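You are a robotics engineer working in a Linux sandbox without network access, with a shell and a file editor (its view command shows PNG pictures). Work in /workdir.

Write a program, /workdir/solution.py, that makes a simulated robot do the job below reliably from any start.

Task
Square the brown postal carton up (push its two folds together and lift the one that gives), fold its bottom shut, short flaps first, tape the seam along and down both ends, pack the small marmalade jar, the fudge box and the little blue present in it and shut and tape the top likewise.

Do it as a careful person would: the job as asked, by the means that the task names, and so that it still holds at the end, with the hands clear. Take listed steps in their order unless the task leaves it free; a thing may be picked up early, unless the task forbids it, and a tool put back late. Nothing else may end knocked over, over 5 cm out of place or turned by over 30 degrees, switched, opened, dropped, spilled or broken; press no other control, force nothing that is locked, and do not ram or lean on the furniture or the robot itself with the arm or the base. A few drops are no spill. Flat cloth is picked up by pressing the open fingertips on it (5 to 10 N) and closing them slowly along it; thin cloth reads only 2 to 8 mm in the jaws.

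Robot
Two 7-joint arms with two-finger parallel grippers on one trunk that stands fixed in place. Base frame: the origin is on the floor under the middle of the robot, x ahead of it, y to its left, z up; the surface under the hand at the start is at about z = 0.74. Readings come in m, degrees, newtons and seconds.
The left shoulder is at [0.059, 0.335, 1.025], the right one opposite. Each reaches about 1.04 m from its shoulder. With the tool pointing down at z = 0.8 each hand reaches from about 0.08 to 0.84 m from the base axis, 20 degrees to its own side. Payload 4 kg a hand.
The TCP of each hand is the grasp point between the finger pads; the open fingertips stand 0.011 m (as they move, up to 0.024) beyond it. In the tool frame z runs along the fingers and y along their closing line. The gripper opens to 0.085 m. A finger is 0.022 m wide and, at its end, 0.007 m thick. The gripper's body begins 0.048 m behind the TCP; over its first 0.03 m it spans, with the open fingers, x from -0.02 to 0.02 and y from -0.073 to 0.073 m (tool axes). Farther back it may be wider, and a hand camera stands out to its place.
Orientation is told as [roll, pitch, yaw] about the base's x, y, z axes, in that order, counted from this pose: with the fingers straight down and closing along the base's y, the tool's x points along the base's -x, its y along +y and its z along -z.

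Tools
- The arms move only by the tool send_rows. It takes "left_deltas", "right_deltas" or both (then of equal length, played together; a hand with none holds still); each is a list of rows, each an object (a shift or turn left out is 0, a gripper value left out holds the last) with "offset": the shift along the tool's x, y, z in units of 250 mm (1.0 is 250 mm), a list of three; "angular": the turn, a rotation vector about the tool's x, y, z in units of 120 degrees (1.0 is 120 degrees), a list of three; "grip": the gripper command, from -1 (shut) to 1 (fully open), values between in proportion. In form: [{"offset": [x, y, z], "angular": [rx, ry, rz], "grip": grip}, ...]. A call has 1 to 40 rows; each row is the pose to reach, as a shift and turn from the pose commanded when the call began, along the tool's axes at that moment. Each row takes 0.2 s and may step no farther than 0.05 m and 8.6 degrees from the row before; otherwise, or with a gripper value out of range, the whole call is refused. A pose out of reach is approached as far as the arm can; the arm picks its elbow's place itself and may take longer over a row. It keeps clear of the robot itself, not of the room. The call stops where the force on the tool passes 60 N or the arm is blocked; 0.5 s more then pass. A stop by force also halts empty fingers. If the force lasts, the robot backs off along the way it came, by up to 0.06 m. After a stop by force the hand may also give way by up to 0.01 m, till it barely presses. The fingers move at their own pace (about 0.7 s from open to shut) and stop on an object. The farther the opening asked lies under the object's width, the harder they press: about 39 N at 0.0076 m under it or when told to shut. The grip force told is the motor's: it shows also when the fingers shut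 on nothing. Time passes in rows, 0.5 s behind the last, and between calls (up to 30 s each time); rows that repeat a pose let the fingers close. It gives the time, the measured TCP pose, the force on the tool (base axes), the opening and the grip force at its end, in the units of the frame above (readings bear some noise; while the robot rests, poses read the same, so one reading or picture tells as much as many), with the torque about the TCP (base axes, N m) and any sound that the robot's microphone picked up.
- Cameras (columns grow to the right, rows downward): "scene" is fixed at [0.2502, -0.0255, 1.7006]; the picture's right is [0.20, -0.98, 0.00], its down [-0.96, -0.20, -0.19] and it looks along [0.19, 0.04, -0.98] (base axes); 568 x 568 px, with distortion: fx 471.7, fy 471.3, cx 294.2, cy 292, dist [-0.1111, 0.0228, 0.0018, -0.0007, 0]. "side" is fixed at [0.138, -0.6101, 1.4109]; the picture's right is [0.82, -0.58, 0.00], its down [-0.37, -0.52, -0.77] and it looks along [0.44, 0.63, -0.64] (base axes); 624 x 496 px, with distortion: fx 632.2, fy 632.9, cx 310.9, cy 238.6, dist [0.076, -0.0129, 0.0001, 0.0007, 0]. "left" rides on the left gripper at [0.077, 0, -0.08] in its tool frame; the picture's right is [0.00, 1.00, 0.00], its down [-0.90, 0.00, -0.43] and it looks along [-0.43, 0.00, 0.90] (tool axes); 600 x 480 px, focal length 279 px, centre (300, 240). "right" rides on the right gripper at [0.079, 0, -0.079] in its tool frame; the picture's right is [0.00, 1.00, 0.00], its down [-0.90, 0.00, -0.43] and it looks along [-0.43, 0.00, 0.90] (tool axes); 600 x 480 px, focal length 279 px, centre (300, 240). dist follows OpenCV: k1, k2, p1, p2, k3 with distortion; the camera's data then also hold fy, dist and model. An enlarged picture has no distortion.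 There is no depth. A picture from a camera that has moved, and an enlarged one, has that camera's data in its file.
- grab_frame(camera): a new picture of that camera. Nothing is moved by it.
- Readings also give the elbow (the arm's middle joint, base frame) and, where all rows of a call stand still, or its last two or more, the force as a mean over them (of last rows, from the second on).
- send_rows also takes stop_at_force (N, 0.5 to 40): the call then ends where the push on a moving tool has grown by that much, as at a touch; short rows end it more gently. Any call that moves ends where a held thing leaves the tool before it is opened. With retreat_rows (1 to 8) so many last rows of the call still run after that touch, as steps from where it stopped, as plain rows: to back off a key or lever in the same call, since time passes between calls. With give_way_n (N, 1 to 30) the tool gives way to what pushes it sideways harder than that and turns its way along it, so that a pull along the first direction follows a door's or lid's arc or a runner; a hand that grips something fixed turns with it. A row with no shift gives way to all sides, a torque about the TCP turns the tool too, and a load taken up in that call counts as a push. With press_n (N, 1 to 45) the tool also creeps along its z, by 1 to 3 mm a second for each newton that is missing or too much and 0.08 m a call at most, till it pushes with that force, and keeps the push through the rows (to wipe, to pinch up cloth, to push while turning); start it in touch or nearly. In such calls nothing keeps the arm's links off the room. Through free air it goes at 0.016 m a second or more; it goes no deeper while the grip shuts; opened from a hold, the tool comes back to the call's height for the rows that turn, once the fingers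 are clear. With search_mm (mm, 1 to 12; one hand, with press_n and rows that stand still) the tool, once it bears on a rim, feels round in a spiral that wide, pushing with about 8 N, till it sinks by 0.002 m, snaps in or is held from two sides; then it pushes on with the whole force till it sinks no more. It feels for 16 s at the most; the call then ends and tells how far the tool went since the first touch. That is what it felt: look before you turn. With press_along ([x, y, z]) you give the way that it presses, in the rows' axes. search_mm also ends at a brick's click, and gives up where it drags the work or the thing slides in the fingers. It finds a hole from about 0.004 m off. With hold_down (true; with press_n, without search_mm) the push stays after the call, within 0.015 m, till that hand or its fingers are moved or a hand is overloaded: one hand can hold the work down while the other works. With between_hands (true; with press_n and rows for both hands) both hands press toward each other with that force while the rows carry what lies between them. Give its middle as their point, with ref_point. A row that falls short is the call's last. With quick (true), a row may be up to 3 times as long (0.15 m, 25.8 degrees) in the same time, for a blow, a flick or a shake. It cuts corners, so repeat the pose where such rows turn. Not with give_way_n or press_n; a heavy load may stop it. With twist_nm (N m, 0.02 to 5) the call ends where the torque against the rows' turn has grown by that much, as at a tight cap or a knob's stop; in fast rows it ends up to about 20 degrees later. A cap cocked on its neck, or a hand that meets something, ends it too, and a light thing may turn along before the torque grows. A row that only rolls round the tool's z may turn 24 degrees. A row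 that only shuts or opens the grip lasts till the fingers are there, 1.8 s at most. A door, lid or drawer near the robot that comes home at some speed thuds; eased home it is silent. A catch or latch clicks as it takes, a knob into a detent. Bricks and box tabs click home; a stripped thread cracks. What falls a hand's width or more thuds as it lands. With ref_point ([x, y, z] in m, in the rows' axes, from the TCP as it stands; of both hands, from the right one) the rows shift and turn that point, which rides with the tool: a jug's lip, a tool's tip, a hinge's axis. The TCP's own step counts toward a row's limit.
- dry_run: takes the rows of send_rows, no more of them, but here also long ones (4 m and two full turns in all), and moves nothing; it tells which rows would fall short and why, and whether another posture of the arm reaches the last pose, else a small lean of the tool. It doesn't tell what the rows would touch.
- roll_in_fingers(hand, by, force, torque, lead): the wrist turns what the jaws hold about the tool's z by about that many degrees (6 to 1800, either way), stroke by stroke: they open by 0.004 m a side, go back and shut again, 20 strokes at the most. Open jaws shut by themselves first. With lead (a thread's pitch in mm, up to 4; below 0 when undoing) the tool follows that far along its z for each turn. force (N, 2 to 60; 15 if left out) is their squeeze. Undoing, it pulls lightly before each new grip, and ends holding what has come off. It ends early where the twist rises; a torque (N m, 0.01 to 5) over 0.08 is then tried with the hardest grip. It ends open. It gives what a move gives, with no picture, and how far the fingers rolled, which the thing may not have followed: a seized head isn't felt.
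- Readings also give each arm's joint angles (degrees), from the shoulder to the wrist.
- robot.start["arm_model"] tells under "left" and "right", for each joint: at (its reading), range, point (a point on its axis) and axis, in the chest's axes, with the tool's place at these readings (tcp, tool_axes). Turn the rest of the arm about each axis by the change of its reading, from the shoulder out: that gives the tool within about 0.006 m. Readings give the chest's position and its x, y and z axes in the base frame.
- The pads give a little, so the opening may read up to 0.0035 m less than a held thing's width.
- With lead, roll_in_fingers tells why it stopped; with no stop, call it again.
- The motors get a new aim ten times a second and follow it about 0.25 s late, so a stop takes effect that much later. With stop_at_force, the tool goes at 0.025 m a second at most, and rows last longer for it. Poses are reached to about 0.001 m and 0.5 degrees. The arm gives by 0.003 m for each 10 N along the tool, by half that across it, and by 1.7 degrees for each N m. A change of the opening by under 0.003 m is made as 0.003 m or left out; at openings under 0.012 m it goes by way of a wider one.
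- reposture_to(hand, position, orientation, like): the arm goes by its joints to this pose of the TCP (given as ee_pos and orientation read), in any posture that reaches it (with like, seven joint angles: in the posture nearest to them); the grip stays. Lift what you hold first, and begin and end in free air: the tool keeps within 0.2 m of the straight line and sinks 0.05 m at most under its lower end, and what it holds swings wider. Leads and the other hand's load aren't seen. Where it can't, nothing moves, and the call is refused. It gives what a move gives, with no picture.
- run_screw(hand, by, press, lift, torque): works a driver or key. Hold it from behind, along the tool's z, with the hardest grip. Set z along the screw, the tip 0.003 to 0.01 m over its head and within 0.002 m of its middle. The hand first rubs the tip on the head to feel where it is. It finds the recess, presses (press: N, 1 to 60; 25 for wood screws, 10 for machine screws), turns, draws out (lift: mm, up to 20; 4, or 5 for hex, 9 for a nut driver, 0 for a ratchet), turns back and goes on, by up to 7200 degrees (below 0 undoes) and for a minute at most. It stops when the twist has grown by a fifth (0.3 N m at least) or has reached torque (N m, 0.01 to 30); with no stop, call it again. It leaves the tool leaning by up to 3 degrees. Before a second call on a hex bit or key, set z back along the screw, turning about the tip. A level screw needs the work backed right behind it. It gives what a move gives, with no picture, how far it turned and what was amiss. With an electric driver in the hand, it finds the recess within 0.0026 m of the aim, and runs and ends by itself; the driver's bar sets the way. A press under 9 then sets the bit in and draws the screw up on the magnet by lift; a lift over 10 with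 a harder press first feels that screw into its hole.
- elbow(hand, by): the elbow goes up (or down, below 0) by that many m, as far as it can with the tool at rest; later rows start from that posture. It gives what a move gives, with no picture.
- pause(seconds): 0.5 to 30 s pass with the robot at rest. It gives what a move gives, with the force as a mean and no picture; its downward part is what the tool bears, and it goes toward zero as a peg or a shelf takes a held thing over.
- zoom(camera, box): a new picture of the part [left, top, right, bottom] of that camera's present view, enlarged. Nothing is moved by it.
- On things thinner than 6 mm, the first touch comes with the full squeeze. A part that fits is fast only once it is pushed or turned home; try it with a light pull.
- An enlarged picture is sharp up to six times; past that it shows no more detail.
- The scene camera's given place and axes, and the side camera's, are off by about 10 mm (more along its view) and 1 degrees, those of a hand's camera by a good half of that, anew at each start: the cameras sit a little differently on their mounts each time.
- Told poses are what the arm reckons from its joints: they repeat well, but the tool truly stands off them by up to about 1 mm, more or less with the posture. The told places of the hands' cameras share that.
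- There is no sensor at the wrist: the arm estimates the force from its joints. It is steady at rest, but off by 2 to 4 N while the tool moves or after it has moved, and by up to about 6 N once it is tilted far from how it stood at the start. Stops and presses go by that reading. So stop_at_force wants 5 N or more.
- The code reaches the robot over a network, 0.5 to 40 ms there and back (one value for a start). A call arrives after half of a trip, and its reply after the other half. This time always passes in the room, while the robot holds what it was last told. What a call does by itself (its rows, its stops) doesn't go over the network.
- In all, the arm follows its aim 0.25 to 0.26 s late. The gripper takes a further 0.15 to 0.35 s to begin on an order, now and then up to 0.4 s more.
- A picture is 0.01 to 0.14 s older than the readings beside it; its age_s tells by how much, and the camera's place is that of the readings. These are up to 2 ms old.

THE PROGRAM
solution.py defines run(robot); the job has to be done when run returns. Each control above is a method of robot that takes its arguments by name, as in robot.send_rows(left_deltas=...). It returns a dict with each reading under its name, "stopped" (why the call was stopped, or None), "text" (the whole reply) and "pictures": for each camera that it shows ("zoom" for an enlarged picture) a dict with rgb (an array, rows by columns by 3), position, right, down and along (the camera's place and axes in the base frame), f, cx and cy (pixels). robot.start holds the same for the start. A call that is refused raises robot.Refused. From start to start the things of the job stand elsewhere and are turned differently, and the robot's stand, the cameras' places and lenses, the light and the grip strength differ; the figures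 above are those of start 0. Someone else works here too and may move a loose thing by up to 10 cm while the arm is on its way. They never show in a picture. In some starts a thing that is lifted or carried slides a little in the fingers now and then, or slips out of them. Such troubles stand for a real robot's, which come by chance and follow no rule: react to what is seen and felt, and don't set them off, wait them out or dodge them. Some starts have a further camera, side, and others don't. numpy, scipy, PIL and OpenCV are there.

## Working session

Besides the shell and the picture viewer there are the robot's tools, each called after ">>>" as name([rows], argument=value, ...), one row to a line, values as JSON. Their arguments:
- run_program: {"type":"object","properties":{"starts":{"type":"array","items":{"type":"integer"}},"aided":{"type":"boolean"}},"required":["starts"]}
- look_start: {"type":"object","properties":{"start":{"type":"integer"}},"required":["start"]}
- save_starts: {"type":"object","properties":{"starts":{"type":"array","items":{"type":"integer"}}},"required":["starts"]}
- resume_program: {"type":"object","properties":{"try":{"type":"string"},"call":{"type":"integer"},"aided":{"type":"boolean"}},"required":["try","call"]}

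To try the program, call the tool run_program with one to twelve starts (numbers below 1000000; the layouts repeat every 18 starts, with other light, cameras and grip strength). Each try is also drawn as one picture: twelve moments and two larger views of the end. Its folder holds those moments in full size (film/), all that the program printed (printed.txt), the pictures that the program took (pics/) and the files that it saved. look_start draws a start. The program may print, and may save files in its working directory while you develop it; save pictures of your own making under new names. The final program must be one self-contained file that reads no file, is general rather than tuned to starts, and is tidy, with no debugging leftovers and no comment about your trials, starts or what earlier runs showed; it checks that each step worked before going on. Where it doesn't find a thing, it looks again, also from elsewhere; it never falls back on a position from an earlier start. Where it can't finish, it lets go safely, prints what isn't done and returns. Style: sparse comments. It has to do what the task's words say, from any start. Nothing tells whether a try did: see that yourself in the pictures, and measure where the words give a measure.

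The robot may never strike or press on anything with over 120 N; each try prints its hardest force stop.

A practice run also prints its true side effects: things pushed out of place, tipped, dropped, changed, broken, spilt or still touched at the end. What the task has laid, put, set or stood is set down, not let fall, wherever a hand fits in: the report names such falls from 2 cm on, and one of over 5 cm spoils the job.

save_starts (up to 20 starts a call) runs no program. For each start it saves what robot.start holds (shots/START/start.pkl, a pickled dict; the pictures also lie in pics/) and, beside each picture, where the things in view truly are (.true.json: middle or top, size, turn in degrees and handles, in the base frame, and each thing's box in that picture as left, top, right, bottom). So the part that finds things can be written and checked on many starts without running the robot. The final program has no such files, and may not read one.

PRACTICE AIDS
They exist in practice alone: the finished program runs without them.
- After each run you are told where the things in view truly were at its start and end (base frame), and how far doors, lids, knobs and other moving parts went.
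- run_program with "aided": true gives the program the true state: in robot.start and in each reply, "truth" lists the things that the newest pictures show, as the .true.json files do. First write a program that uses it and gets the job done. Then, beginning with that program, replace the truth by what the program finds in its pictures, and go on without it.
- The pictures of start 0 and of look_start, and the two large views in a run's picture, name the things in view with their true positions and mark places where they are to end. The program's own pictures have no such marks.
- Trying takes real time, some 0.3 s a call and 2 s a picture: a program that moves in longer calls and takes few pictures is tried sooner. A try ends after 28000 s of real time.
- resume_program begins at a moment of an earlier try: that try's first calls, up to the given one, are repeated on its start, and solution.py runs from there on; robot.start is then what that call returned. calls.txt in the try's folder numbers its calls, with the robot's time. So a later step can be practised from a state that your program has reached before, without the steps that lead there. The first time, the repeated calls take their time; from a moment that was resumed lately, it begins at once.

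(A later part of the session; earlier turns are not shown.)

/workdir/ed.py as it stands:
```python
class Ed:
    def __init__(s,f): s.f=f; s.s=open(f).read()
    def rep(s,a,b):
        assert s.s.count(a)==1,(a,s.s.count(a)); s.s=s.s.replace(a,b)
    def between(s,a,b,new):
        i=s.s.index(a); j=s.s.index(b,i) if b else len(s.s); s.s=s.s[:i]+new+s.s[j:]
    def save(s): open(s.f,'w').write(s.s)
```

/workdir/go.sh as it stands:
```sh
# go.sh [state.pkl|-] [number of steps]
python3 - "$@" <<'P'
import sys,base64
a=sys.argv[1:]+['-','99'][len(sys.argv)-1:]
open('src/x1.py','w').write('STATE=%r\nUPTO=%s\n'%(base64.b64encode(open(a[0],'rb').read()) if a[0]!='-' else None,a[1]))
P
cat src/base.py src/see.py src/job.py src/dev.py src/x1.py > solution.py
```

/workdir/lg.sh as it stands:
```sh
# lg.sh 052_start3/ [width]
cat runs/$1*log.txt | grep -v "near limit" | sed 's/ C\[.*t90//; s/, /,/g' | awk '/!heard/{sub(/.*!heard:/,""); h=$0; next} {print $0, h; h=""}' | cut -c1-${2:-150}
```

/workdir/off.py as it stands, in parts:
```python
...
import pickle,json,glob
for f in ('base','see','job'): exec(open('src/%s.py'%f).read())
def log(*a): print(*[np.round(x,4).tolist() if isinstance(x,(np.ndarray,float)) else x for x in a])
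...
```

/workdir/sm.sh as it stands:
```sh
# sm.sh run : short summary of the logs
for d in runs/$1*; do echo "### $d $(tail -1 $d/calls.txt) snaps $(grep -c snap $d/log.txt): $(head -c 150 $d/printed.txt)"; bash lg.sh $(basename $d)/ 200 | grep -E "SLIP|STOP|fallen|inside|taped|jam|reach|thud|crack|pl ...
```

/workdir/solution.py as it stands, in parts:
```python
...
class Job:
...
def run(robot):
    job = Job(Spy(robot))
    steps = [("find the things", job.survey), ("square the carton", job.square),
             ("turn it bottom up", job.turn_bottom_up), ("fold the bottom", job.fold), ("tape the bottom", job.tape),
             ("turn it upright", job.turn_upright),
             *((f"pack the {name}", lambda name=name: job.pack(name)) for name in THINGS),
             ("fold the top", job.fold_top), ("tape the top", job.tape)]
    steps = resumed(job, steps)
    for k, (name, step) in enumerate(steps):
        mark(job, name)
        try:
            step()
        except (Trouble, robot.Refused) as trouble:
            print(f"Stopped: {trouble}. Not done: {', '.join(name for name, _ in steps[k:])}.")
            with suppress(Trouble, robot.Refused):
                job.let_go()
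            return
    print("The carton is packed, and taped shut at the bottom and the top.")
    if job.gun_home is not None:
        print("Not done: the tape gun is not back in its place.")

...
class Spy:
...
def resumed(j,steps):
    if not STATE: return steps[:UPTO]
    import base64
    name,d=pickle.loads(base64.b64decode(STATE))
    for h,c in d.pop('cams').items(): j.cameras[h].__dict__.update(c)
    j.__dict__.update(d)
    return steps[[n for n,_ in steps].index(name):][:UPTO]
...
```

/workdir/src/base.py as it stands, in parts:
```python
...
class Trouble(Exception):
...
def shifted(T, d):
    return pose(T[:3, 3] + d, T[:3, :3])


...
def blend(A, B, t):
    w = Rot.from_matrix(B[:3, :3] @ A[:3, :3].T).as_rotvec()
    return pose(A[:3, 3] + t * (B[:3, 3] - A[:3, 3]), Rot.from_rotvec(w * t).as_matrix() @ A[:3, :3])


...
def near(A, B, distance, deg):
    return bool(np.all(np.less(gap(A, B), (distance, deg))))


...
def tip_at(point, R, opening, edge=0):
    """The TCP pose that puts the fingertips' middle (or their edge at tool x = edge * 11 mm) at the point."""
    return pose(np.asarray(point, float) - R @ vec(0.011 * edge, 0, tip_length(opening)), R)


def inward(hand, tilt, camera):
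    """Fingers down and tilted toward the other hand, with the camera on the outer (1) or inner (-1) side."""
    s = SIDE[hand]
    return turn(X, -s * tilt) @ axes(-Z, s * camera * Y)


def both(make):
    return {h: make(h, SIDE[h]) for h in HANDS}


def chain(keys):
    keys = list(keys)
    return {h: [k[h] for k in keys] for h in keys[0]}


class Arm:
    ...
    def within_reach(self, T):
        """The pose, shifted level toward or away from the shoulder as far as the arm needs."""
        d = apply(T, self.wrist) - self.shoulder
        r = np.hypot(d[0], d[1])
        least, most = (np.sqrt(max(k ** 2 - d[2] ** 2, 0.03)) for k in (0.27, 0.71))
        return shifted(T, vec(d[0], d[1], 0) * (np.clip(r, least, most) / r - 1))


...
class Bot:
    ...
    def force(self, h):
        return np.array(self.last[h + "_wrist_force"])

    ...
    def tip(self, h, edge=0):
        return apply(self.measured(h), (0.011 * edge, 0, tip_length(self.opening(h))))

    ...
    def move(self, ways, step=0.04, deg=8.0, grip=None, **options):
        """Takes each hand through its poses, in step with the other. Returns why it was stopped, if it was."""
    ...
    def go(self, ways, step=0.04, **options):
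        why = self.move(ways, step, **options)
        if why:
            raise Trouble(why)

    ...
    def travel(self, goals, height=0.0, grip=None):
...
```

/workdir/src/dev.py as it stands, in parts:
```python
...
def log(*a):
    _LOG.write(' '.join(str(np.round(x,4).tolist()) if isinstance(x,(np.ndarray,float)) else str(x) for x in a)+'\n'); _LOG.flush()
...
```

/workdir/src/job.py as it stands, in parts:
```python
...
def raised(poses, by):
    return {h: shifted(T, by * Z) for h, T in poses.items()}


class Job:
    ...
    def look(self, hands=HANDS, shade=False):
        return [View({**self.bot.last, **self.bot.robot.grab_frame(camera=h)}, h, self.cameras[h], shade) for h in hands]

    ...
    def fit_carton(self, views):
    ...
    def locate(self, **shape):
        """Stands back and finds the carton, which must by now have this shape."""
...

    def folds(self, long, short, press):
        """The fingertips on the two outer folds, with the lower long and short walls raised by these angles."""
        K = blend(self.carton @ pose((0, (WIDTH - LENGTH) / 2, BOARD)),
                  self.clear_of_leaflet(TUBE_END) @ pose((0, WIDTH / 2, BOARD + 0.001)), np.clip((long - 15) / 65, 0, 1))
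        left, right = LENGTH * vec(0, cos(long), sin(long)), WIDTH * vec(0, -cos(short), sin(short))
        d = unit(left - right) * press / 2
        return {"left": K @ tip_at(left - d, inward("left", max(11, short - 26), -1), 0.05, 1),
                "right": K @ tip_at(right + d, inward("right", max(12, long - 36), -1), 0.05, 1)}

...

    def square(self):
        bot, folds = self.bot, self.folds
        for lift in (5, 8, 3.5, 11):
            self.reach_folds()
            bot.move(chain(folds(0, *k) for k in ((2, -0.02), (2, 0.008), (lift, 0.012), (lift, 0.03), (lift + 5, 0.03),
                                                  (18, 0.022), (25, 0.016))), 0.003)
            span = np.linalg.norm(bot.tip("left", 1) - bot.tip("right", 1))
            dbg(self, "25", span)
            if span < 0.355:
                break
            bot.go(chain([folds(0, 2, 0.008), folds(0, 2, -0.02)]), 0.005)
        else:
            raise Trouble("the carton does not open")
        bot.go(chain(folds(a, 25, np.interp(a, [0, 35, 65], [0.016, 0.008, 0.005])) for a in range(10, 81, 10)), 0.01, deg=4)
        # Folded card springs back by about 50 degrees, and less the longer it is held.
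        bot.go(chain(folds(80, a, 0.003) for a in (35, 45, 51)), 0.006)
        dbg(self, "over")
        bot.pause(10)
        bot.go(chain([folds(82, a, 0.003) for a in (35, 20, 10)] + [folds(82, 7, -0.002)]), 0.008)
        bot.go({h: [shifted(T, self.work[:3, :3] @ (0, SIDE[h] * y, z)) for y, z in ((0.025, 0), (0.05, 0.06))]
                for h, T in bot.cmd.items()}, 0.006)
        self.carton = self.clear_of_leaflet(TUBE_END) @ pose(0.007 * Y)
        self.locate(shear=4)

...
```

>>> resume_program(try="059_start0", call=12, aided=true)

```text
start 0: the program ran to its end; ended at 154 s after 65 calls; force stops 0; side effects: none; picture: runs/061_start0/film.png
truly, at the start (base frame, m): brown postal carton middle [0.445, -0.061, 0.742], turned -125.0 degrees; small marmalade jar middle [0.358, 0.213, 0.772], turned 83.0 degrees; brown postal carton inside top [0.404, -0.033, 0.818], turned -125.0 degrees; fudge box middle [0.437, 0.204, 0.76], turned 86.0 degrees; little blue present middle [0.516, 0.195, 0.762], turned 81.0 degrees; red present tray middle [0.437, 0.204, 0.746], turned 83.0 degrees; brown postal carton back wall middle [0.359, -0.184, 0.751], turned to 178.0 degrees (shut 90.0, open 0.0); brown postal carton left wall middle [0.462, -0.036, 0.748], turned to 2.0 degrees (shut 90.0, open 0.0); brown postal carton back top flap middle [0.436, -0.238, 0.751], turned to 0.0 degrees (shut 90.0, open 0.0); brown postal carton left top flap middle [0.536, -0.088, 0.748], turned to 0.0 degrees (shut 90.0, open 0.0); brown postal carton front top flap middle [0.522, -0.114, 0.742], turned to 0.0 degrees (shut 90.0, open 0.0); brown postal carton right wall middle [0.342, -0.209, 0.744], turned to 2.0 degrees (shut 90.0, open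 0.0); brown postal carton right top flap middle [0.416, -0.26, 0.744], turned to -0.0 degrees (shut 90.0, open 0.0); brown postal carton back bottom flap middle [0.282, -0.13, 0.751], turned to 0.0 degrees (shut 90.0, open 0.0); brown postal carton left bottom flap middle [0.388, 0.015, 0.748], turned to 0.0 degrees (shut 90.0, open 0.0); brown postal carton front bottom flap middle [0.368, -0.007, 0.742], turned to 0.0 degrees (shut 90.0, open 0.0)
truly, at the end (base frame, m): small marmalade jar middle [0.358, 0.213, 0.772], turned 83.0 degrees; brown postal carton inside top [0.472, -0.032, 0.818], turned -124.0 degrees; fudge box middle [0.437, 0.204, 0.76], turned 86.0 degrees; little blue present middle [0.516, 0.195, 0.762], turned 81.0 degrees; brown postal carton left bottom flap middle [0.456, 0.016, 0.748], turned to 0.0 degrees (shut 90.0, open 0.0); brown postal carton front bottom flap middle [0.436, -0.007, 0.742], turned to 0.0 degrees (shut 90.0, open 0.0); brown postal carton left wall middle [0.53, -0.035, 0.748], turned to 2.0 degrees (shut 90.0, open 0.0); red tape gun middle [0.398, -0.561, 0.769], turned 1.0 degrees; brown postal carton right top flap middle [0.486, -0.259, 0.744], turned to -0.0 degrees (shut 90.0, open 0.0); brown postal carton back top flap middle [0.506, -0.237, 0.751], turned to 0.4 degrees (shut 90.0, open 0.0); brown postal carton right wall middle [0.412, -0.209, 0.744], turned to 2.0 degrees (shut 90.0, open 0.0); red present tray middle [0.437, 0.204, 0.746], turned 83.0 degrees; brown postal carton back bottom flap middle [0.351, -0.131, 0.751], turned to 0.0 degrees (shut 90.0, open 0.0); brown postal carton back wall middle [0.429, -0.184, 0.751], turned to 178.0 degrees (shut 90.0, open 0.0); brown postal carton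 left top flap middle [0.604, -0.086, 0.748], turned to 0.0 degrees (shut 90.0, open 0.0); brown postal carton front top flap middle [0.591, -0.113, 0.742], turned to 0.1 degrees (shut 90.0, open 0.0)
truly, parts that move: brown postal carton back wall turns from 90 (shut) to 0 (open) degrees: 178 at the start, 178 to 178 on the way, 178 at the end; brown postal carton left wall turns from 90 (shut) to 0 (open) degrees: 2 at the start, 2 to 2 on the way, 2 at the end; brown postal carton back top flap turns from 90 (shut) to 0 (open) degrees: 0 at the start, 0 to 0.4 on the way, 0.4 at the end; brown postal carton left top flap turns from 90 (shut) to 0 (open) degrees: 0 at the start, 0 to 0 on the way, 0 at the end; brown postal carton front top flap turns from 90 (shut) to 0 (open) degrees: 0 at the start, 0 to 0.1 on the way, 0.1 at the end; brown postal carton right wall turns from 90 (shut) to 0 (open) degrees: 2 at the start, 2 to 2 on the way, 2 at the end; brown postal carton right top flap turns from 90 (shut) to 0 (open) degrees: -0 at the start, -0 to -0 on the way, -0 at the end; brown postal carton back bottom flap turns from 90 (shut) to 0 (open) degrees: 0 at the start, 0 to 0 on the way, 0 at the end
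Stopped: the fingers find no room beside the folds. Not done: square the carton.
```

```bash
cd /workdir; bash lg.sh 061_start0/ 150 | grep -v STOP | sed 's/C\[.*FL/FL/' | head -16
```

```text
== square the carton #2 16.5 
#5 slid flat [0.0836,-0.0036,0.0] FL[-3,1,4] FR[1,-1,2] 
  #9 fit [0.453,-0.122] [-36.0,88.0,0.0] 0.99  
#12 slid flat [0.0366,-0.0008,0.0] bw=178 FL[-5,1,4] FR[1,1,2] 
  #17 fit [0.463,-0.122] [-35.6,88.1,-0.0] 0.99  
#20 slid flat [0.0242,-0.0006,0.0] bw=178 FL[-3,0,4] FR[1,1,2] 
  #24 fit [0.465,-0.122] [-35.2,88.1,0.0] 0.98  
#27 slid flat [0.0214,-0.0005,0.0] bw=178 FL[-3,-1,4] FR[0,0,1] 
  #32 fit [0.467,-0.121] [-34.8,88.2,0.0] 0.96  
#35 slid flat [0.018,-0.0005,0.0] bw=178 FL[-3,1,2] FR[1,0,1] 
  #39 fit [0.468,-0.121] [-34.6,88.2,-0.0] 0.97  
#42 slid flat [0.0163,-0.0005,0.0] bw=178 FL[-2,0,3] FR[1,0,2] 
  #47 fit [0.469,-0.121] [-34.5,88.2,-0.0] 0.98  
#50 slid flat [0.0151,-0.0005,0.0] bw=178 FL[-3,1,4] FR[0,0,2] 
  #54 fit [0.469,-0.121] [-34.3,88.2,-0.0] 0.98  
#57 slid flat [0.014,-0.0004,0.0] bw=178 FL[-2,-1,3] FR[0,0,1] 
```

```bash
cd /workdir && python3 - <<'P'
from ed import Ed
e=Ed('src/job.py')
e.rep("def folds(self, long, short, press):","def folds(self, long, short, press, cramped=()):")
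e.between('        return {"left": K @ tip_at(left - d',"    def square",'''        tilts = {"left": max(11, short - 26), "right": max(12, long - 36), **dict.fromkeys(cramped, -20)}
        return both(lambda h, s: K @ tip_at((left if s > 0 else right) - s * d, inward(h, tilts[h], -1), 0.05, 1))

    def turn_flat(self, cramped):
        """Turns the flat carton toward the work place, with the hands that lack room leaning over it."""
        bot, start, way = self.bot, self.carton, []
        bot.go(chain(self.folds(0, 2, press, cramped) for press in (-0.02, 0.004)), 0.003)
        for t in np.linspace(0, 0.6, 7):
            self.carton = blend(start, self.work, t)
            way.append(self.folds(0, 2, 0.004, cramped))
        bot.go(chain(way + [self.folds(0, 2, -0.02, cramped)]), 0.005)
        bot.go(raised(bot.cmd, 0.08), 0.015)

    def reach_folds(self):
        """Sets the fingers down beside the folds, and feels the table's height in doing so."""
        bot = self.bot
        for _ in range(8):
            before = self.carton
            cramped = [h for h, T in self.folds(0, 2, -0.02).items() if not near(bot.arms[h].within_reach(T), T, 0.001, 1)]
            bot.travel(raised(self.folds(0, 2, -0.02, cramped), 0.08), self.table + 0.2, grip=0.05)
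            if not self.fit_carton(self.look()):
                self.locate()
                bot.travel(raised(self.folds(0, 2, -0.02, cramped), 0.08), self.table + 0.2, grip=0.05)
            if not near(before, self.carton, 0.01, 4):
                continue
            beside = self.folds(0, 2, -0.02, cramped)
            if not bot.move(raised(beside, 0.008), 0.005, stop_at_force=12):
                bot.move(raised(beside, -0.008), 0.001, stop_at_force=7)
            felt = min(bot.tip("left", edge)[2] for edge in (-1, 1)) - self.table
            log("felt", felt + self.table, bot.force("left"), cramped)
            if abs(felt) < 0.005:
                self.table += felt
                self.carton, self.work = shifted(self.carton, felt * Z), shifted(self.work, felt * Z)
                if not cramped:
                    return
                self.turn_flat(cramped)
        raise Trouble("the fingers find no room beside the folds")

''')
e.save()
P
sh go.sh
```

```text
(no output)
```

>>> run_program(starts=[0,13], aided=true)

```text
start 0: the program ran to its end; ended at 797 s after 328 calls; force stops 0; side effects: none; picture: runs/062_start0/film.png
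truly, at the start (base frame, m): brown postal carton middle [0.445, -0.061, 0.742], turned -125.0 degrees; small marmalade jar middle [0.358, 0.213, 0.772], turned 83.0 degrees; brown postal carton inside top [0.404, -0.033, 0.818], turned -125.0 degrees; fudge box middle [0.437, 0.204, 0.76], turned 86.0 degrees; little blue present middle [0.516, 0.195, 0.762], turned 81.0 degrees; red present tray middle [0.437, 0.204, 0.746], turned 83.0 degrees; brown postal carton back wall middle [0.359, -0.184, 0.751], turned to 178.0 degrees (shut 90.0, open 0.0); brown postal carton left wall middle [0.462, -0.036, 0.748], turned to 2.0 degrees (shut 90.0, open 0.0); brown postal carton back top flap middle [0.436, -0.238, 0.751], turned to 0.0 degrees (shut 90.0, open 0.0); brown postal carton left top flap middle [0.536, -0.088, 0.748], turned to 0.0 degrees (shut 90.0, open 0.0); brown postal carton front top flap middle [0.522, -0.114, 0.742], turned to 0.0 degrees (shut 90.0, open 0.0); brown postal carton right wall middle [0.342, -0.209, 0.744], turned to 2.0 degrees (shut 90.0, open 0.0); brown postal carton right top flap middle [0.416, -0.26, 0.744], turned to -0.0 degrees (shut 90.0, open 0.0); brown postal carton back bottom flap middle [0.282, -0.13, 0.751], turned to 0.0 degrees (shut 90.0, open 0.0); brown postal carton left bottom flap middle [0.388, 0.015, 0.748], turned to 0.0 degrees (shut 90.0, open 0.0); brown postal carton front bottom flap middle [0.368, -0.007, 0.742], turned to 0.0 degrees (shut 90.0, open 0.0)
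truly, at the end (base frame, m): brown postal carton middle [0.422, -0.101, 0.797], turned 13.0 degrees; small marmalade jar middle [0.433, -0.177, 0.772], turned -172.0 degrees; brown postal carton inside top [0.439, -0.176, 0.748], turned 13.0 degrees; fudge box middle [0.477, -0.123, 0.763], turned 7.0 degrees; little blue present middle [0.503, -0.198, 0.765], turned 3.0 degrees; brown postal carton back top flap middle [0.446, -0.214, 0.853], turned to 90.3 degrees (shut 90.0, open 0.0); brown postal carton front top flap middle [0.43, -0.138, 0.853], turned to 90.3 degrees (shut 90.0, open 0.0); brown postal carton left top flap middle [0.371, -0.192, 0.849], turned to 90.0 degrees (shut 90.0, open 0.0); brown postal carton right top flap middle [0.505, -0.16, 0.849], turned to 90.0 degrees (shut 90.0, open 0.0); brown postal carton back wall middle [0.455, -0.251, 0.797], turned to 89.5 degrees (shut 90.0, open 0.0); brown postal carton left wall middle [0.334, -0.2, 0.797], turned to 90.5 degrees (shut 90.0, open 0.0); brown postal carton right wall middle [0.542, -0.152, 0.797], turned to 90.5 degrees (shut 90.0, open 0.0); red tape gun middle [0.398, -0.558, 0.769], turned 2.0 degrees; brown postal carton back bottom flap middle [0.446, -0.214, 0.742], turned to 90.0 degrees (shut 90.0, open 0.0); brown postal carton front bottom flap middle [0.43, -0.138, 0.742], turned to 90.0 degrees (shut 90.0, open 0.0); red present tray middle [0.437, 0.204, 0.746], turned 83.0 degrees
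truly, parts that move: brown postal carton back wall turns from 90 (shut) to 0 (open) degrees: 178 at the start, 47 to 178 on the way, 89.5 at the end; brown postal carton left wall turns from 90 (shut) to 0 (open) degrees: 2 at the start, 2 to 133 on the way, 90.5 at the end; brown postal carton back top flap turns from 90 (shut) to 0 (open) degrees: 0 at the start, 0 to 90.3 on the way, 90.3 at the end; brown postal carton left top flap turns from 90 (shut) to 0 (open) degrees: 0 at the start, 0 to 141.4 on the way, 90 at the end; brown postal carton front top flap turns from 90 (shut) to 0 (open) degrees: 0 at the start, -1.5 to 90.3 on the way, 90.3 at the end; brown postal carton right wall turns from 90 (shut) to 0 (open) degrees: 2 at the start, 2 to 133 on the way, 90.5 at the end; brown postal carton right top flap turns from 90 (shut) to 0 (open) degrees: -0 at the start, -0 to 139.4 on the way, 90 at the end; brown postal carton back bottom flap turns from 90 (shut) to 0 (open) degrees: 0 at the start, 0 to 90.3 on the way, 90 at the end
The carton is packed, and taped shut at the bottom and the top.

start 13: the program ran to its end; ended at 711 s after 285 calls; force stops 0; side effects: none; picture: runs/062_start13/film.png
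truly, at the start (base frame, m): brown postal carton middle [0.333, -0.223, 0.742], turned -95.0 degrees; small marmalade jar middle [0.357, 0.124, 0.772], turned 46.0 degrees; brown postal carton inside top [0.283, -0.218, 0.818], turned -95.0 degrees; fudge box middle [0.414, 0.068, 0.76], turned 49.0 degrees; little blue present middle [0.471, 0.013, 0.762], turned 44.0 degrees; red tape gun middle [0.431, -0.559, 0.769], turned 1.0 degrees; red present tray middle [0.414, 0.068, 0.746], turned 46.0 degrees; brown postal carton right top flap middle [0.406, -0.41, 0.744], turned to -0.0 degrees (shut 90.0, open 0.0); brown postal carton back top flap middle [0.413, -0.381, 0.751], turned to 0.0 degrees (shut 90.0, open 0.0); brown postal carton right wall middle [0.316, -0.402, 0.744], turned to 2.0 degrees (shut 90.0, open 0.0); brown postal carton back wall middle [0.319, -0.372, 0.751], turned to 178.0 degrees (shut 90.0, open 0.0); carton leaflet middle [0.775, -0.181, 0.873], turned -91.0 degrees; brown postal carton left top flap middle [0.425, -0.201, 0.748], turned to 0.0 degrees (shut 90.0, open 0.0); brown postal carton front top flap middle [0.426, -0.231, 0.742], turned to 0.0 degrees (shut 90.0, open 0.0); brown postal carton right bottom flap middle [0.227, -0.394, 0.744], turned to -0.0 degrees (shut 90.0, open 0.0); brown postal carton back bottom flap middle [0.226, -0.364, 0.751], turned to 0.0 degrees (shut 90.0, open 0.0)
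truly, at the end (base frame, m): brown postal carton middle [0.423, -0.101, 0.797], turned 12.0 degrees; small marmalade jar middle [0.433, -0.177, 0.772], turned 20.0 degrees; brown postal carton inside top [0.439, -0.176, 0.748], turned 12.0 degrees; fudge box middle [0.479, -0.122, 0.763], turned 8.0 degrees; little blue present middle [0.503, -0.198, 0.765], turned -177.0 degrees; brown postal carton back top flap middle [0.447, -0.214, 0.853], turned to 90.3 degrees (shut 90.0, open 0.0); brown postal carton front top flap middle [0.431, -0.138, 0.853], turned to 90.3 degrees (shut 90.0, open 0.0); brown postal carton left top flap middle [0.372, -0.191, 0.849], turned to 90.0 degrees (shut 90.0, open 0.0); brown postal carton right top flap middle [0.506, -0.161, 0.849], turned to 90.0 degrees (shut 90.0, open 0.0); brown postal carton back wall middle [0.455, -0.251, 0.797], turned to 89.7 degrees (shut 90.0, open 0.0); red present tray middle [0.414, 0.068, 0.746], turned 46.0 degrees; brown postal carton left wall middle [0.335, -0.199, 0.797], turned to 90.3 degrees (shut 90.0, open 0.0); brown postal carton right wall middle [0.543, -0.153, 0.797], turned to 90.3 degrees (shut 90.0, open 0.0); red tape gun middle [0.432, -0.557, 0.769], turned 2.0 degrees; brown postal carton back bottom flap middle [0.447, -0.214, 0.742], turned to 90.0 degrees (shut 90.0, open 0.0); brown postal carton front bottom flap middle [0.431, -0.138, 0.742], turned to 90.0 degrees (shut 90.0, open 0.0)
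truly, parts that move: brown postal carton right top flap turns from 90 (shut) to 0 (open) degrees: -0 at the start, -0 to 141.7 on the way, 90 at the end; brown postal carton back top flap turns from 90 (shut) to 0 (open) degrees: 0 at the start, -0.1 to 90.3 on the way, 90.3 at the end; brown postal carton right wall turns from 90 (shut) to 0 (open) degrees: 2 at the start, 2 to 133.1 on the way, 90.3 at the end; brown postal carton back wall turns from 90 (shut) to 0 (open) degrees: 178 at the start, 46.9 to 178 on the way, 89.7 at the end; brown postal carton left top flap turns from 90 (shut) to 0 (open) degrees: 0 at the start, 0 to 140.4 on the way, 90 at the end; brown postal carton front top flap turns from 90 (shut) to 0 (open) degrees: 0 at the start, -1.4 to 90.3 on the way, 90.3 at the end; brown postal carton right bottom flap turns from 90 (shut) to 0 (open) degrees: -0 at the start, -0 to 142.5 on the way, 89.7 at the end; brown postal carton back bottom flap turns from 90 (shut) to 0 (open) degrees: 0 at the start, 0 to 90.3 on the way, 90 at the end
The carton is packed, and taped shut at the bottom and the top.
```

```bash
cd /workdir; bash sm.sh 062; cat > final.py <<'P'
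import re
s=''.join(open('src/%s.py'%n).read() for n in ('base','see','job'))
s=re.sub(r'(?m)^ *(log|dbg|fitted|spotted|fell|mark)\(.*\)\n','',s)
s=s.replace('    steps = resumed(job, steps)\n','').replace('Job(Spy(robot))','Job(robot)')
compile(s,'solution.py','exec')
assert not re.search(r'(?<![\w.])(log|dbg|fitted|spotted|fell|mark|resumed|Spy|open)\(',s)
open('solution.py','w').write(s); print(len(s.splitlines()),'lines, longest',max(map(len,s.splitlines())))
P
python3 final.py; sh go.sh
```

```text
### runs/062_start0 328 796.7 s grab_frame snaps 2: The carton is packed, and taped shut at the bottom and the top.
 #15 fit [0.401,-0.121] [-34.8,87.9,-0.0] 0.58 err [-1.4 1.6] yaw -125.0 shear 88 | #23 fit [0.421,-0.154] [-6.7,87.8,-0.0] 0.66 | #75 STOP row 3 (left hand): the held thing left the tool; the commanded p |taped [1.0,1.0,1.0,1.0] |#166 placed 0.000 |inside jar [-0.040,-0.002,-0.0] 0.399 0.921 |#185 placed -0.000 |inside fudge box [0.045,0.032,-0.0] 0.979 0.666 |#211 placed 0.000 |inside present [0.047,-0.036,-0.0] -3.369 0.639 |inside jar [-0.040,-0.001,-0.0] 0.459 0.918 |inside jar [-0.007,-0.002,-0.0] -0.436 0.924 |taped [0.996,1.0,0.999,1.0] |
### runs/062_start13 285 710.8 s grab_frame snaps 2: The carton is packed, and taped shut at the bottom and the top.
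 #16 fit [0.327,-0.295] [-4.8,88.4,-0.0] 0.62 err [0.7 2.7] yaw -95.0 shear 88 |taped [0.943,1.0,1.0,1.0] |#144 placed 0.000 |inside jar [-0.038,0.003,-0.0] 0.253 0.918 |#163 placed 0.000 |inside fudge box [0.045,0.038,-0.0] 0.474 0.729 |#182 placed 0.001 |inside present [0.045,-0.029,-0.0] -2.534 0.659 |inside jar [-0.038,0.003,-0.0] 0.361 0.914 |inside jar [-0.009,0.002,-0.0] 0.295 0.908 |taped [0.922,1.0,0.931,1.0] |
1329 lines, longest 137
```

>>> run_program(starts=[14,15,16,17], aided=true)

```text
start 14: the program ran to its end; ended at 738 s after 304 calls; force stops 0; side effects: none; picture: runs/063_start14/film.png
truly, at the start (base frame, m): brown postal carton middle [0.361, -0.257, 0.742], turned -60.0 degrees; small marmalade jar middle [0.47, 0.079, 0.772], turned -69.0 degrees; brown postal carton inside top [0.318, -0.282, 0.818], turned -60.0 degrees; fudge box middle [0.396, 0.05, 0.76], turned -66.0 degrees; little blue present middle [0.321, 0.021, 0.762], turned -71.0 degrees; red present tray middle [0.396, 0.05, 0.746], turned -69.0 degrees; brown postal carton back wall middle [0.436, -0.387, 0.751], turned to 178.0 degrees (shut 90.0, open 0.0); brown postal carton back bottom flap middle [0.354, -0.434, 0.751], turned to 0.0 degrees (shut 90.0, open 0.0); brown postal carton left top flap middle [0.424, -0.187, 0.748], turned to 0.0 degrees (shut 90.0, open 0.0); red tape gun middle [0.448, -0.627, 0.769], turned 15.0 degrees; brown postal carton back top flap middle [0.517, -0.341, 0.751], turned to 0.0 degrees (shut 90.0, open 0.0); brown postal carton front top flap middle [0.443, -0.211, 0.742], turned to 0.0 degrees (shut 90.0, open 0.0); brown postal carton left wall middle [0.346, -0.231, 0.748], turned to 2.0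 degrees (shut 90.0, open 0.0); brown postal carton front bottom flap middle [0.28, -0.304, 0.742], turned to 0.0 degrees (shut 90.0, open 0.0); brown postal carton left bottom flap middle [0.268, -0.276, 0.748], turned to 0.0 degrees (shut 90.0, open 0.0)
truly, at the end (base frame, m): brown postal carton middle [0.423, -0.101, 0.797], turned 12.0 degrees; small marmalade jar middle [0.427, -0.179, 0.774], turned -101.0 degrees; brown postal carton inside top [0.439, -0.176, 0.748], turned 12.0 degrees; fudge box middle [0.475, -0.125, 0.763], turned 7.0 degrees; little blue present middle [0.498, -0.2, 0.765], turned 4.0 degrees; brown postal carton back top flap middle [0.446, -0.214, 0.853], turned to 90.3 degrees (shut 90.0, open 0.0); brown postal carton front top flap middle [0.431, -0.138, 0.853], turned to 90.3 degrees (shut 90.0, open 0.0); brown postal carton left top flap middle [0.371, -0.191, 0.849], turned to 90.0 degrees (shut 90.0, open 0.0); brown postal carton right top flap middle [0.506, -0.162, 0.849], turned to 90.0 degrees (shut 90.0, open 0.0); brown postal carton back wall middle [0.454, -0.251, 0.797], turned to 89.8 degrees (shut 90.0, open 0.0); red present tray middle [0.396, 0.05, 0.746], turned -69.0 degrees; brown postal carton left wall middle [0.334, -0.199, 0.797], turned to 90.2 degrees (shut 90.0, open 0.0); brown postal carton right wall middle [0.543, -0.154, 0.797], turned to 90.2 degrees (shut 90.0, open 0.0); brown postal carton back bottom flap middle [0.446, -0.214, 0.742], turned to 90.0 degrees (shut 90.0, open 0.0); brown postal carton front bottom flap middle [0.431, -0.138, 0.742], turned to 90.0 degrees (shut 90.0, open 0.0); brown postal carton left bottom flap middle [0.371, -0.191, 0.745], turned to 89.7 degrees (shut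 90.0, open 0.0)
truly, parts that move: brown postal carton back wall turns from 90 (shut) to 0 (open) degrees: 178 at the start, 46.8 to 178 on the way, 89.8 at the end; brown postal carton back bottom flap turns from 90 (shut) to 0 (open) degrees: 0 at the start, 0 to 90.3 on the way, 90 at the end; brown postal carton left top flap turns from 90 (shut) to 0 (open) degrees: 0 at the start, 0 to 141.4 on the way, 90 at the end; brown postal carton back top flap turns from 90 (shut) to 0 (open) degrees: 0 at the start, 0 to 90.3 on the way, 90.3 at the end; brown postal carton front top flap turns from 90 (shut) to 0 (open) degrees: 0 at the start, -1.1 to 90.3 on the way, 90.3 at the end; brown postal carton left wall turns from 90 (shut) to 0 (open) degrees: 2 at the start, 2 to 133.2 on the way, 90.2 at the end; brown postal carton front bottom flap turns from 90 (shut) to 0 (open) degrees: 0 at the start, 0 to 90.3 on the way, 90 at the end; brown postal carton left bottom flap turns from 90 (shut) to 0 (open) degrees: 0 at the start, 0 to 140.6 on the way, 89.7 at the end
The carton is packed, and taped shut at the bottom and the top.

start 15: the program ran to its end; ended at 713 s after 289 calls; force stops 0; side effects: none; picture: runs/063_start15/film.png
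truly, at the start (base frame, m): brown postal carton middle [0.354, -0.076, 0.742], turned -52.0 degrees; small marmalade jar middle [0.417, 0.313, 0.772], turned -29.0 degrees; brown postal carton inside top [0.315, -0.106, 0.818], turned -52.0 degrees; fudge box middle [0.378, 0.243, 0.76], turned -26.0 degrees; little blue present middle [0.34, 0.173, 0.762], turned -31.0 degrees; brown postal carton back top flap middle [0.52, -0.136, 0.751], turned to 0.0 degrees (shut 90.0, open 0.0); brown postal carton back wall middle [0.446, -0.194, 0.751], turned to 178.0 degrees (shut 90.0, open 0.0); red present tray middle [0.378, 0.243, 0.746], turned -29.0 degrees; brown postal carton front top flap middle [0.428, -0.018, 0.742], turned to 0.0 degrees (shut 90.0, open 0.0); carton leaflet middle [0.777, -0.072, 0.873], turned -101.0 degrees; brown postal carton left top flap middle [0.407, 0.003, 0.748], turned to 0.0 degrees (shut 90.0, open 0.0); brown postal carton back bottom flap middle [0.372, -0.252, 0.751], turned to 0.0 degrees (shut 90.0, open 0.0); brown postal carton left wall middle [0.336, -0.052, 0.748], turned to 2.0 degrees (shut 90.0, open 0.0); brown postal carton front bottom flap middle [0.28, -0.133, 0.742], turned to 0.0 degrees (shut 90.0, open 0.0); brown postal carton left bottom flap middle [0.265, -0.107, 0.748], turned to 0.0 degrees (shut 90.0, open 0.0); red tape gun middle [0.445, -0.465, 0.769], turned 18.0 degrees
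truly, at the end (base frame, m): brown postal carton middle [0.419, -0.1, 0.797], turned 12.0 degrees; small marmalade jar middle [0.424, -0.178, 0.774], turned 76.0 degrees; brown postal carton inside top [0.435, -0.175, 0.748], turned 12.0 degrees; fudge box middle [0.474, -0.124, 0.763], turned -172.0 degrees; little blue present middle [0.496, -0.198, 0.765], turned -174.0 degrees; brown postal carton back top flap middle [0.443, -0.213, 0.853], turned to 90.2 degrees (shut 90.0, open 0.0); brown postal carton front top flap middle [0.427, -0.138, 0.853], turned to 90.3 degrees (shut 90.0, open 0.0); brown postal carton right top flap middle [0.502, -0.161, 0.849], turned to 90.0 degrees (shut 90.0, open 0.0); brown postal carton left top flap middle [0.367, -0.19, 0.849], turned to 90.0 degrees (shut 90.0, open 0.0); brown postal carton back wall middle [0.45, -0.251, 0.797], turned to 90.0 degrees (shut 90.0, open 0.0); red tape gun middle [0.444, -0.468, 0.769], turned 17.0 degrees; brown postal carton right wall middle [0.539, -0.153, 0.797], turned to 90.0 degrees (shut 90.0, open 0.0); brown postal carton left wall middle [0.33, -0.198, 0.797], turned to 90.0 degrees (shut 90.0, open 0.0); brown postal carton back bottom flap middle [0.443, -0.213, 0.742], turned to 90.0 degrees (shut 90.0, open 0.0); brown postal carton front bottom flap middle [0.427, -0.138, 0.742], turned to 90.0 degrees (shut 90.0, open 0.0); brown postal carton left bottom flap middle [0.367, -0.19, 0.745], turned to 89.7 degrees (shut 90.0, open 0.0)
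truly, parts that move: brown postal carton back top flap turns from 90 (shut) to 0 (open) degrees: 0 at the start, 0 to 90.3 on the way, 90.2 at the end; brown postal carton back wall turns from 90 (shut) to 0 (open) degrees: 178 at the start, 47.3 to 178 on the way, 90 at the end; brown postal carton front top flap turns from 90 (shut) to 0 (open) degrees: 0 at the start, -1.2 to 90.3 on the way, 90.3 at the end; brown postal carton left top flap turns from 90 (shut) to 0 (open) degrees: 0 at the start, 0 to 139.3 on the way, 90 at the end; brown postal carton back bottom flap turns from 90 (shut) to 0 (open) degrees: 0 at the start, 0 to 90.3 on the way, 90 at the end; brown postal carton left wall turns from 90 (shut) to 0 (open) degrees: 2 at the start, 2 to 132.7 on the way, 90 at the end; brown postal carton front bottom flap turns from 90 (shut) to 0 (open) degrees: 0 at the start, 0 to 90.3 on the way, 90 at the end; brown postal carton left bottom flap turns from 90 (shut) to 0 (open) degrees: 0 at the start, 0 to 140.3 on the way, 89.7 at the end
The carton is packed, and taped shut at the bottom and the top.

start 16: the program ran to its end; ended at 78 s after 38 calls; force stops 0; side effects: none; picture: runs/063_start16/film.png
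truly, at the start (base frame, m): brown postal carton middle [0.469, -0.112, 0.742], turned -94.0 degrees; small marmalade jar middle [0.526, 0.227, 0.772], turned 158.0 degrees; brown postal carton inside top [0.419, -0.109, 0.818], turned -94.0 degrees; fudge box middle [0.557, 0.301, 0.76], turned 161.0 degrees; little blue present middle [0.587, 0.375, 0.762], turned 156.0 degrees; brown postal carton front top flap middle [0.563, -0.118, 0.742], turned to 0.0 degrees (shut 90.0, open 0.0); brown postal carton back top flap middle [0.553, -0.268, 0.751], turned to 0.0 degrees (shut 90.0, open 0.0); brown postal carton left top flap middle [0.561, -0.088, 0.748], turned to 0.0 degrees (shut 90.0, open 0.0); brown postal carton back wall middle [0.459, -0.261, 0.751], turned to 178.0 degrees (shut 90.0, open 0.0); brown postal carton left wall middle [0.471, -0.082, 0.748], turned to 2.0 degrees (shut 90.0, open 0.0); red present tray middle [0.557, 0.301, 0.746], turned 158.0 degrees; brown postal carton right top flap middle [0.547, -0.297, 0.744], turned to -0.0 degrees (shut 90.0, open 0.0); brown postal carton front bottom flap middle [0.375, -0.106, 0.742], turned to 0.0 degrees (shut 90.0, open 0.0); brown postal carton left bottom flap middle [0.381, -0.076, 0.748], turned to 0.0 degrees (shut 90.0, open 0.0); brown postal carton back bottom flap middle [0.365, -0.255, 0.751], turned to 0.0 degrees (shut 90.0, open 0.0); carton leaflet middle [0.81, -0.12, 0.873], turned -90.0 degrees
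truly, at the end (base frame, m): brown postal carton middle [0.474, -0.151, 0.742], turned -94.0 degrees; small marmalade jar middle [0.526, 0.227, 0.772], turned 158.0 degrees; brown postal carton inside top [0.425, -0.147, 0.818], turned -94.0 degrees; fudge box middle [0.557, 0.301, 0.76], turned 161.0 degrees; little blue present middle [0.587, 0.375, 0.762], turned 156.0 degrees; red tape gun middle [0.471, -0.468, 0.769], turned -6.0 degrees; brown postal carton back wall middle [0.463, -0.3, 0.751], turned to 178.0 degrees (shut 90.0, open 0.0); brown postal carton back bottom flap middle [0.37, -0.293, 0.751], turned to 0.0 degrees (shut 90.0, open 0.0); brown postal carton right top flap middle [0.551, -0.337, 0.744], turned to 0.0 degrees (shut 90.0, open 0.0); brown postal carton back top flap middle [0.557, -0.308, 0.751], turned to 0.0 degrees (shut 90.0, open 0.0); brown postal carton left wall middle [0.477, -0.121, 0.748], turned to 2.0 degrees (shut 90.0, open 0.0); brown postal carton left bottom flap middle [0.387, -0.114, 0.748], turned to 0.0 degrees (shut 90.0, open 0.0); brown postal carton front bottom flap middle [0.381, -0.144, 0.742], turned to 0.0 degrees (shut 90.0, open 0.0); brown postal carton left top flap middle [0.566, -0.128, 0.748], turned to 0.0 degrees (shut 90.0, open 0.0); brown postal carton front top flap middle [0.568, -0.158, 0.742], turned to -0.0 degrees (shut 90.0, open 0.0); red present tray middle [0.557, 0.301, 0.746], turned 158.0 degrees
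truly, parts that move: brown postal carton front top flap turns from 90 (shut) to 0 (open) degrees: 0 at the start, 0 to 0 on the way, -0 at the end; brown postal carton back top flap turns from 90 (shut) to 0 (open) degrees: 0 at the start, 0 to 0 on the way, 0 at the end; brown postal carton left top flap turns from 90 (shut) to 0 (open) degrees: 0 at the start, 0 to 0 on the way, 0 at the end; brown postal carton back wall turns from 90 (shut) to 0 (open) degrees: 178 at the start, 178 to 178 on the way, 178 at the end; brown postal carton left wall turns from 90 (shut) to 0 (open) degrees: 2 at the start, 2 to 2 on the way, 2 at the end; brown postal carton right top flap turns from 90 (shut) to 0 (open) degrees: -0 at the start, -0 to -0 on the way, 0 at the end; brown postal carton front bottom flap turns from 90 (shut) to 0 (open) degrees: 0 at the start, 0 to 0 on the way, 0 at the end; brown postal carton left bottom flap turns from 90 (shut) to 0 (open) degrees: 0 at the start, 0 to 0 on the way, 0 at the end
Stopped: the carton does not look as it should. Not done: square the carton, turn it bottom up, fold the bottom, tape the bottom, turn it upright, pack the jar, pack the fudge box, pack the present, fold the top, tape the top.

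start 17: the program ran to its end; ended at 702 s after 293 calls; force stops 0; side effects: none; picture: runs/063_start17/film.png
truly, at the start (base frame, m): brown postal carton middle [0.56, -0.154, 0.742], turned -71.0 degrees; small marmalade jar middle [0.688, 0.12, 0.772], turned -84.0 degrees; brown postal carton inside top [0.513, -0.17, 0.818], turned -71.0 degrees; fudge box middle [0.608, 0.111, 0.76], turned -81.0 degrees; little blue present middle [0.529, 0.102, 0.762], turned -86.0 degrees; brown postal carton back bottom flap middle [0.52, -0.327, 0.751], turned to 0.0 degrees (shut 90.0, open 0.0); brown postal carton front bottom flap middle [0.471, -0.185, 0.742], turned to 0.0 degrees (shut 90.0, open 0.0); brown postal carton left bottom flap middle [0.465, -0.155, 0.748], turned to 0.0 degrees (shut 90.0, open 0.0); brown postal carton back wall middle [0.608, -0.296, 0.751], turned to 178.0 degrees (shut 90.0, open 0.0); red present tray middle [0.608, 0.111, 0.746], turned -84.0 degrees; brown postal carton left wall middle [0.55, -0.126, 0.748], turned to 2.0 degrees (shut 90.0, open 0.0); red tape gun middle [0.529, -0.506, 0.769], turned -27.0 degrees; brown postal carton back top flap middle [0.697, -0.265, 0.751], turned to 0.0 degrees (shut 90.0, open 0.0); brown postal carton front top flap middle [0.648, -0.124, 0.742], turned to 0.0 degrees (shut 90.0, open 0.0); brown postal carton left top flap middle [0.635, -0.097, 0.748], turned to 0.0 degrees (shut 90.0, open 0.0)
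truly, at the end (base frame, m): brown postal carton middle [0.423, -0.103, 0.797], turned 12.0 degrees; small marmalade jar middle [0.428, -0.181, 0.774], turned 20.0 degrees; brown postal carton inside top [0.439, -0.178, 0.748], turned 12.0 degrees; fudge box middle [0.474, -0.127, 0.763], turned 7.0 degrees; little blue present middle [0.499, -0.201, 0.765], turned -1.0 degrees; brown postal carton back top flap middle [0.446, -0.216, 0.853], turned to 90.2 degrees (shut 90.0, open 0.0); brown postal carton front top flap middle [0.431, -0.14, 0.853], turned to 90.3 degrees (shut 90.0, open 0.0); brown postal carton left top flap middle [0.371, -0.193, 0.849], turned to 90.0 degrees (shut 90.0, open 0.0); brown postal carton right top flap middle [0.506, -0.164, 0.849], turned to 90.0 degrees (shut 90.0, open 0.0); brown postal carton back wall middle [0.454, -0.253, 0.797], turned to 89.7 degrees (shut 90.0, open 0.0); brown postal carton left wall middle [0.334, -0.2, 0.797], turned to 90.3 degrees (shut 90.0, open 0.0); brown postal carton right wall middle [0.543, -0.156, 0.797], turned to 90.3 degrees (shut 90.0, open 0.0); red tape gun middle [0.532, -0.503, 0.769], turned -25.0 degrees; brown postal carton back bottom flap middle [0.446, -0.216, 0.742], turned to 90.0 degrees (shut 90.0, open 0.0); brown postal carton front bottom flap middle [0.431, -0.14, 0.742], turned to 90.0 degrees (shut 90.0, open 0.0); red present tray middle [0.608, 0.111, 0.746], turned -84.0 degrees
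truly, parts that move: brown postal carton back bottom flap turns from 90 (shut) to 0 (open) degrees: 0 at the start, 0 to 90.3 on the way, 90 at the end; brown postal carton front bottom flap turns from 90 (shut) to 0 (open) degrees: 0 at the start, 0 to 90.3 on the way, 90 at the end; brown postal carton left bottom flap turns from 90 (shut) to 0 (open) degrees: 0 at the start, 0 to 139.8 on the way, 89.7 at the end; brown postal carton back wall turns from 90 (shut) to 0 (open) degrees: 178 at the start, 46.8 to 178 on the way, 89.7 at the end; brown postal carton left wall turns from 90 (shut) to 0 (open) degrees: 2 at the start, 2 to 133.2 on the way, 90.3 at the end; brown postal carton back top flap turns from 90 (shut) to 0 (open) degrees: 0 at the start, -0.9 to 90.3 on the way, 90.2 at the end; brown postal carton front top flap turns from 90 (shut) to 0 (open) degrees: 0 at the start, -1.6 to 90.3 on the way, 90.3 at the end; brown postal carton left top flap turns from 90 (shut) to 0 (open) degrees: 0 at the start, 0 to 142.5 on the way, 90 at the end
The carton is packed, and taped shut at the bottom and the top.
```

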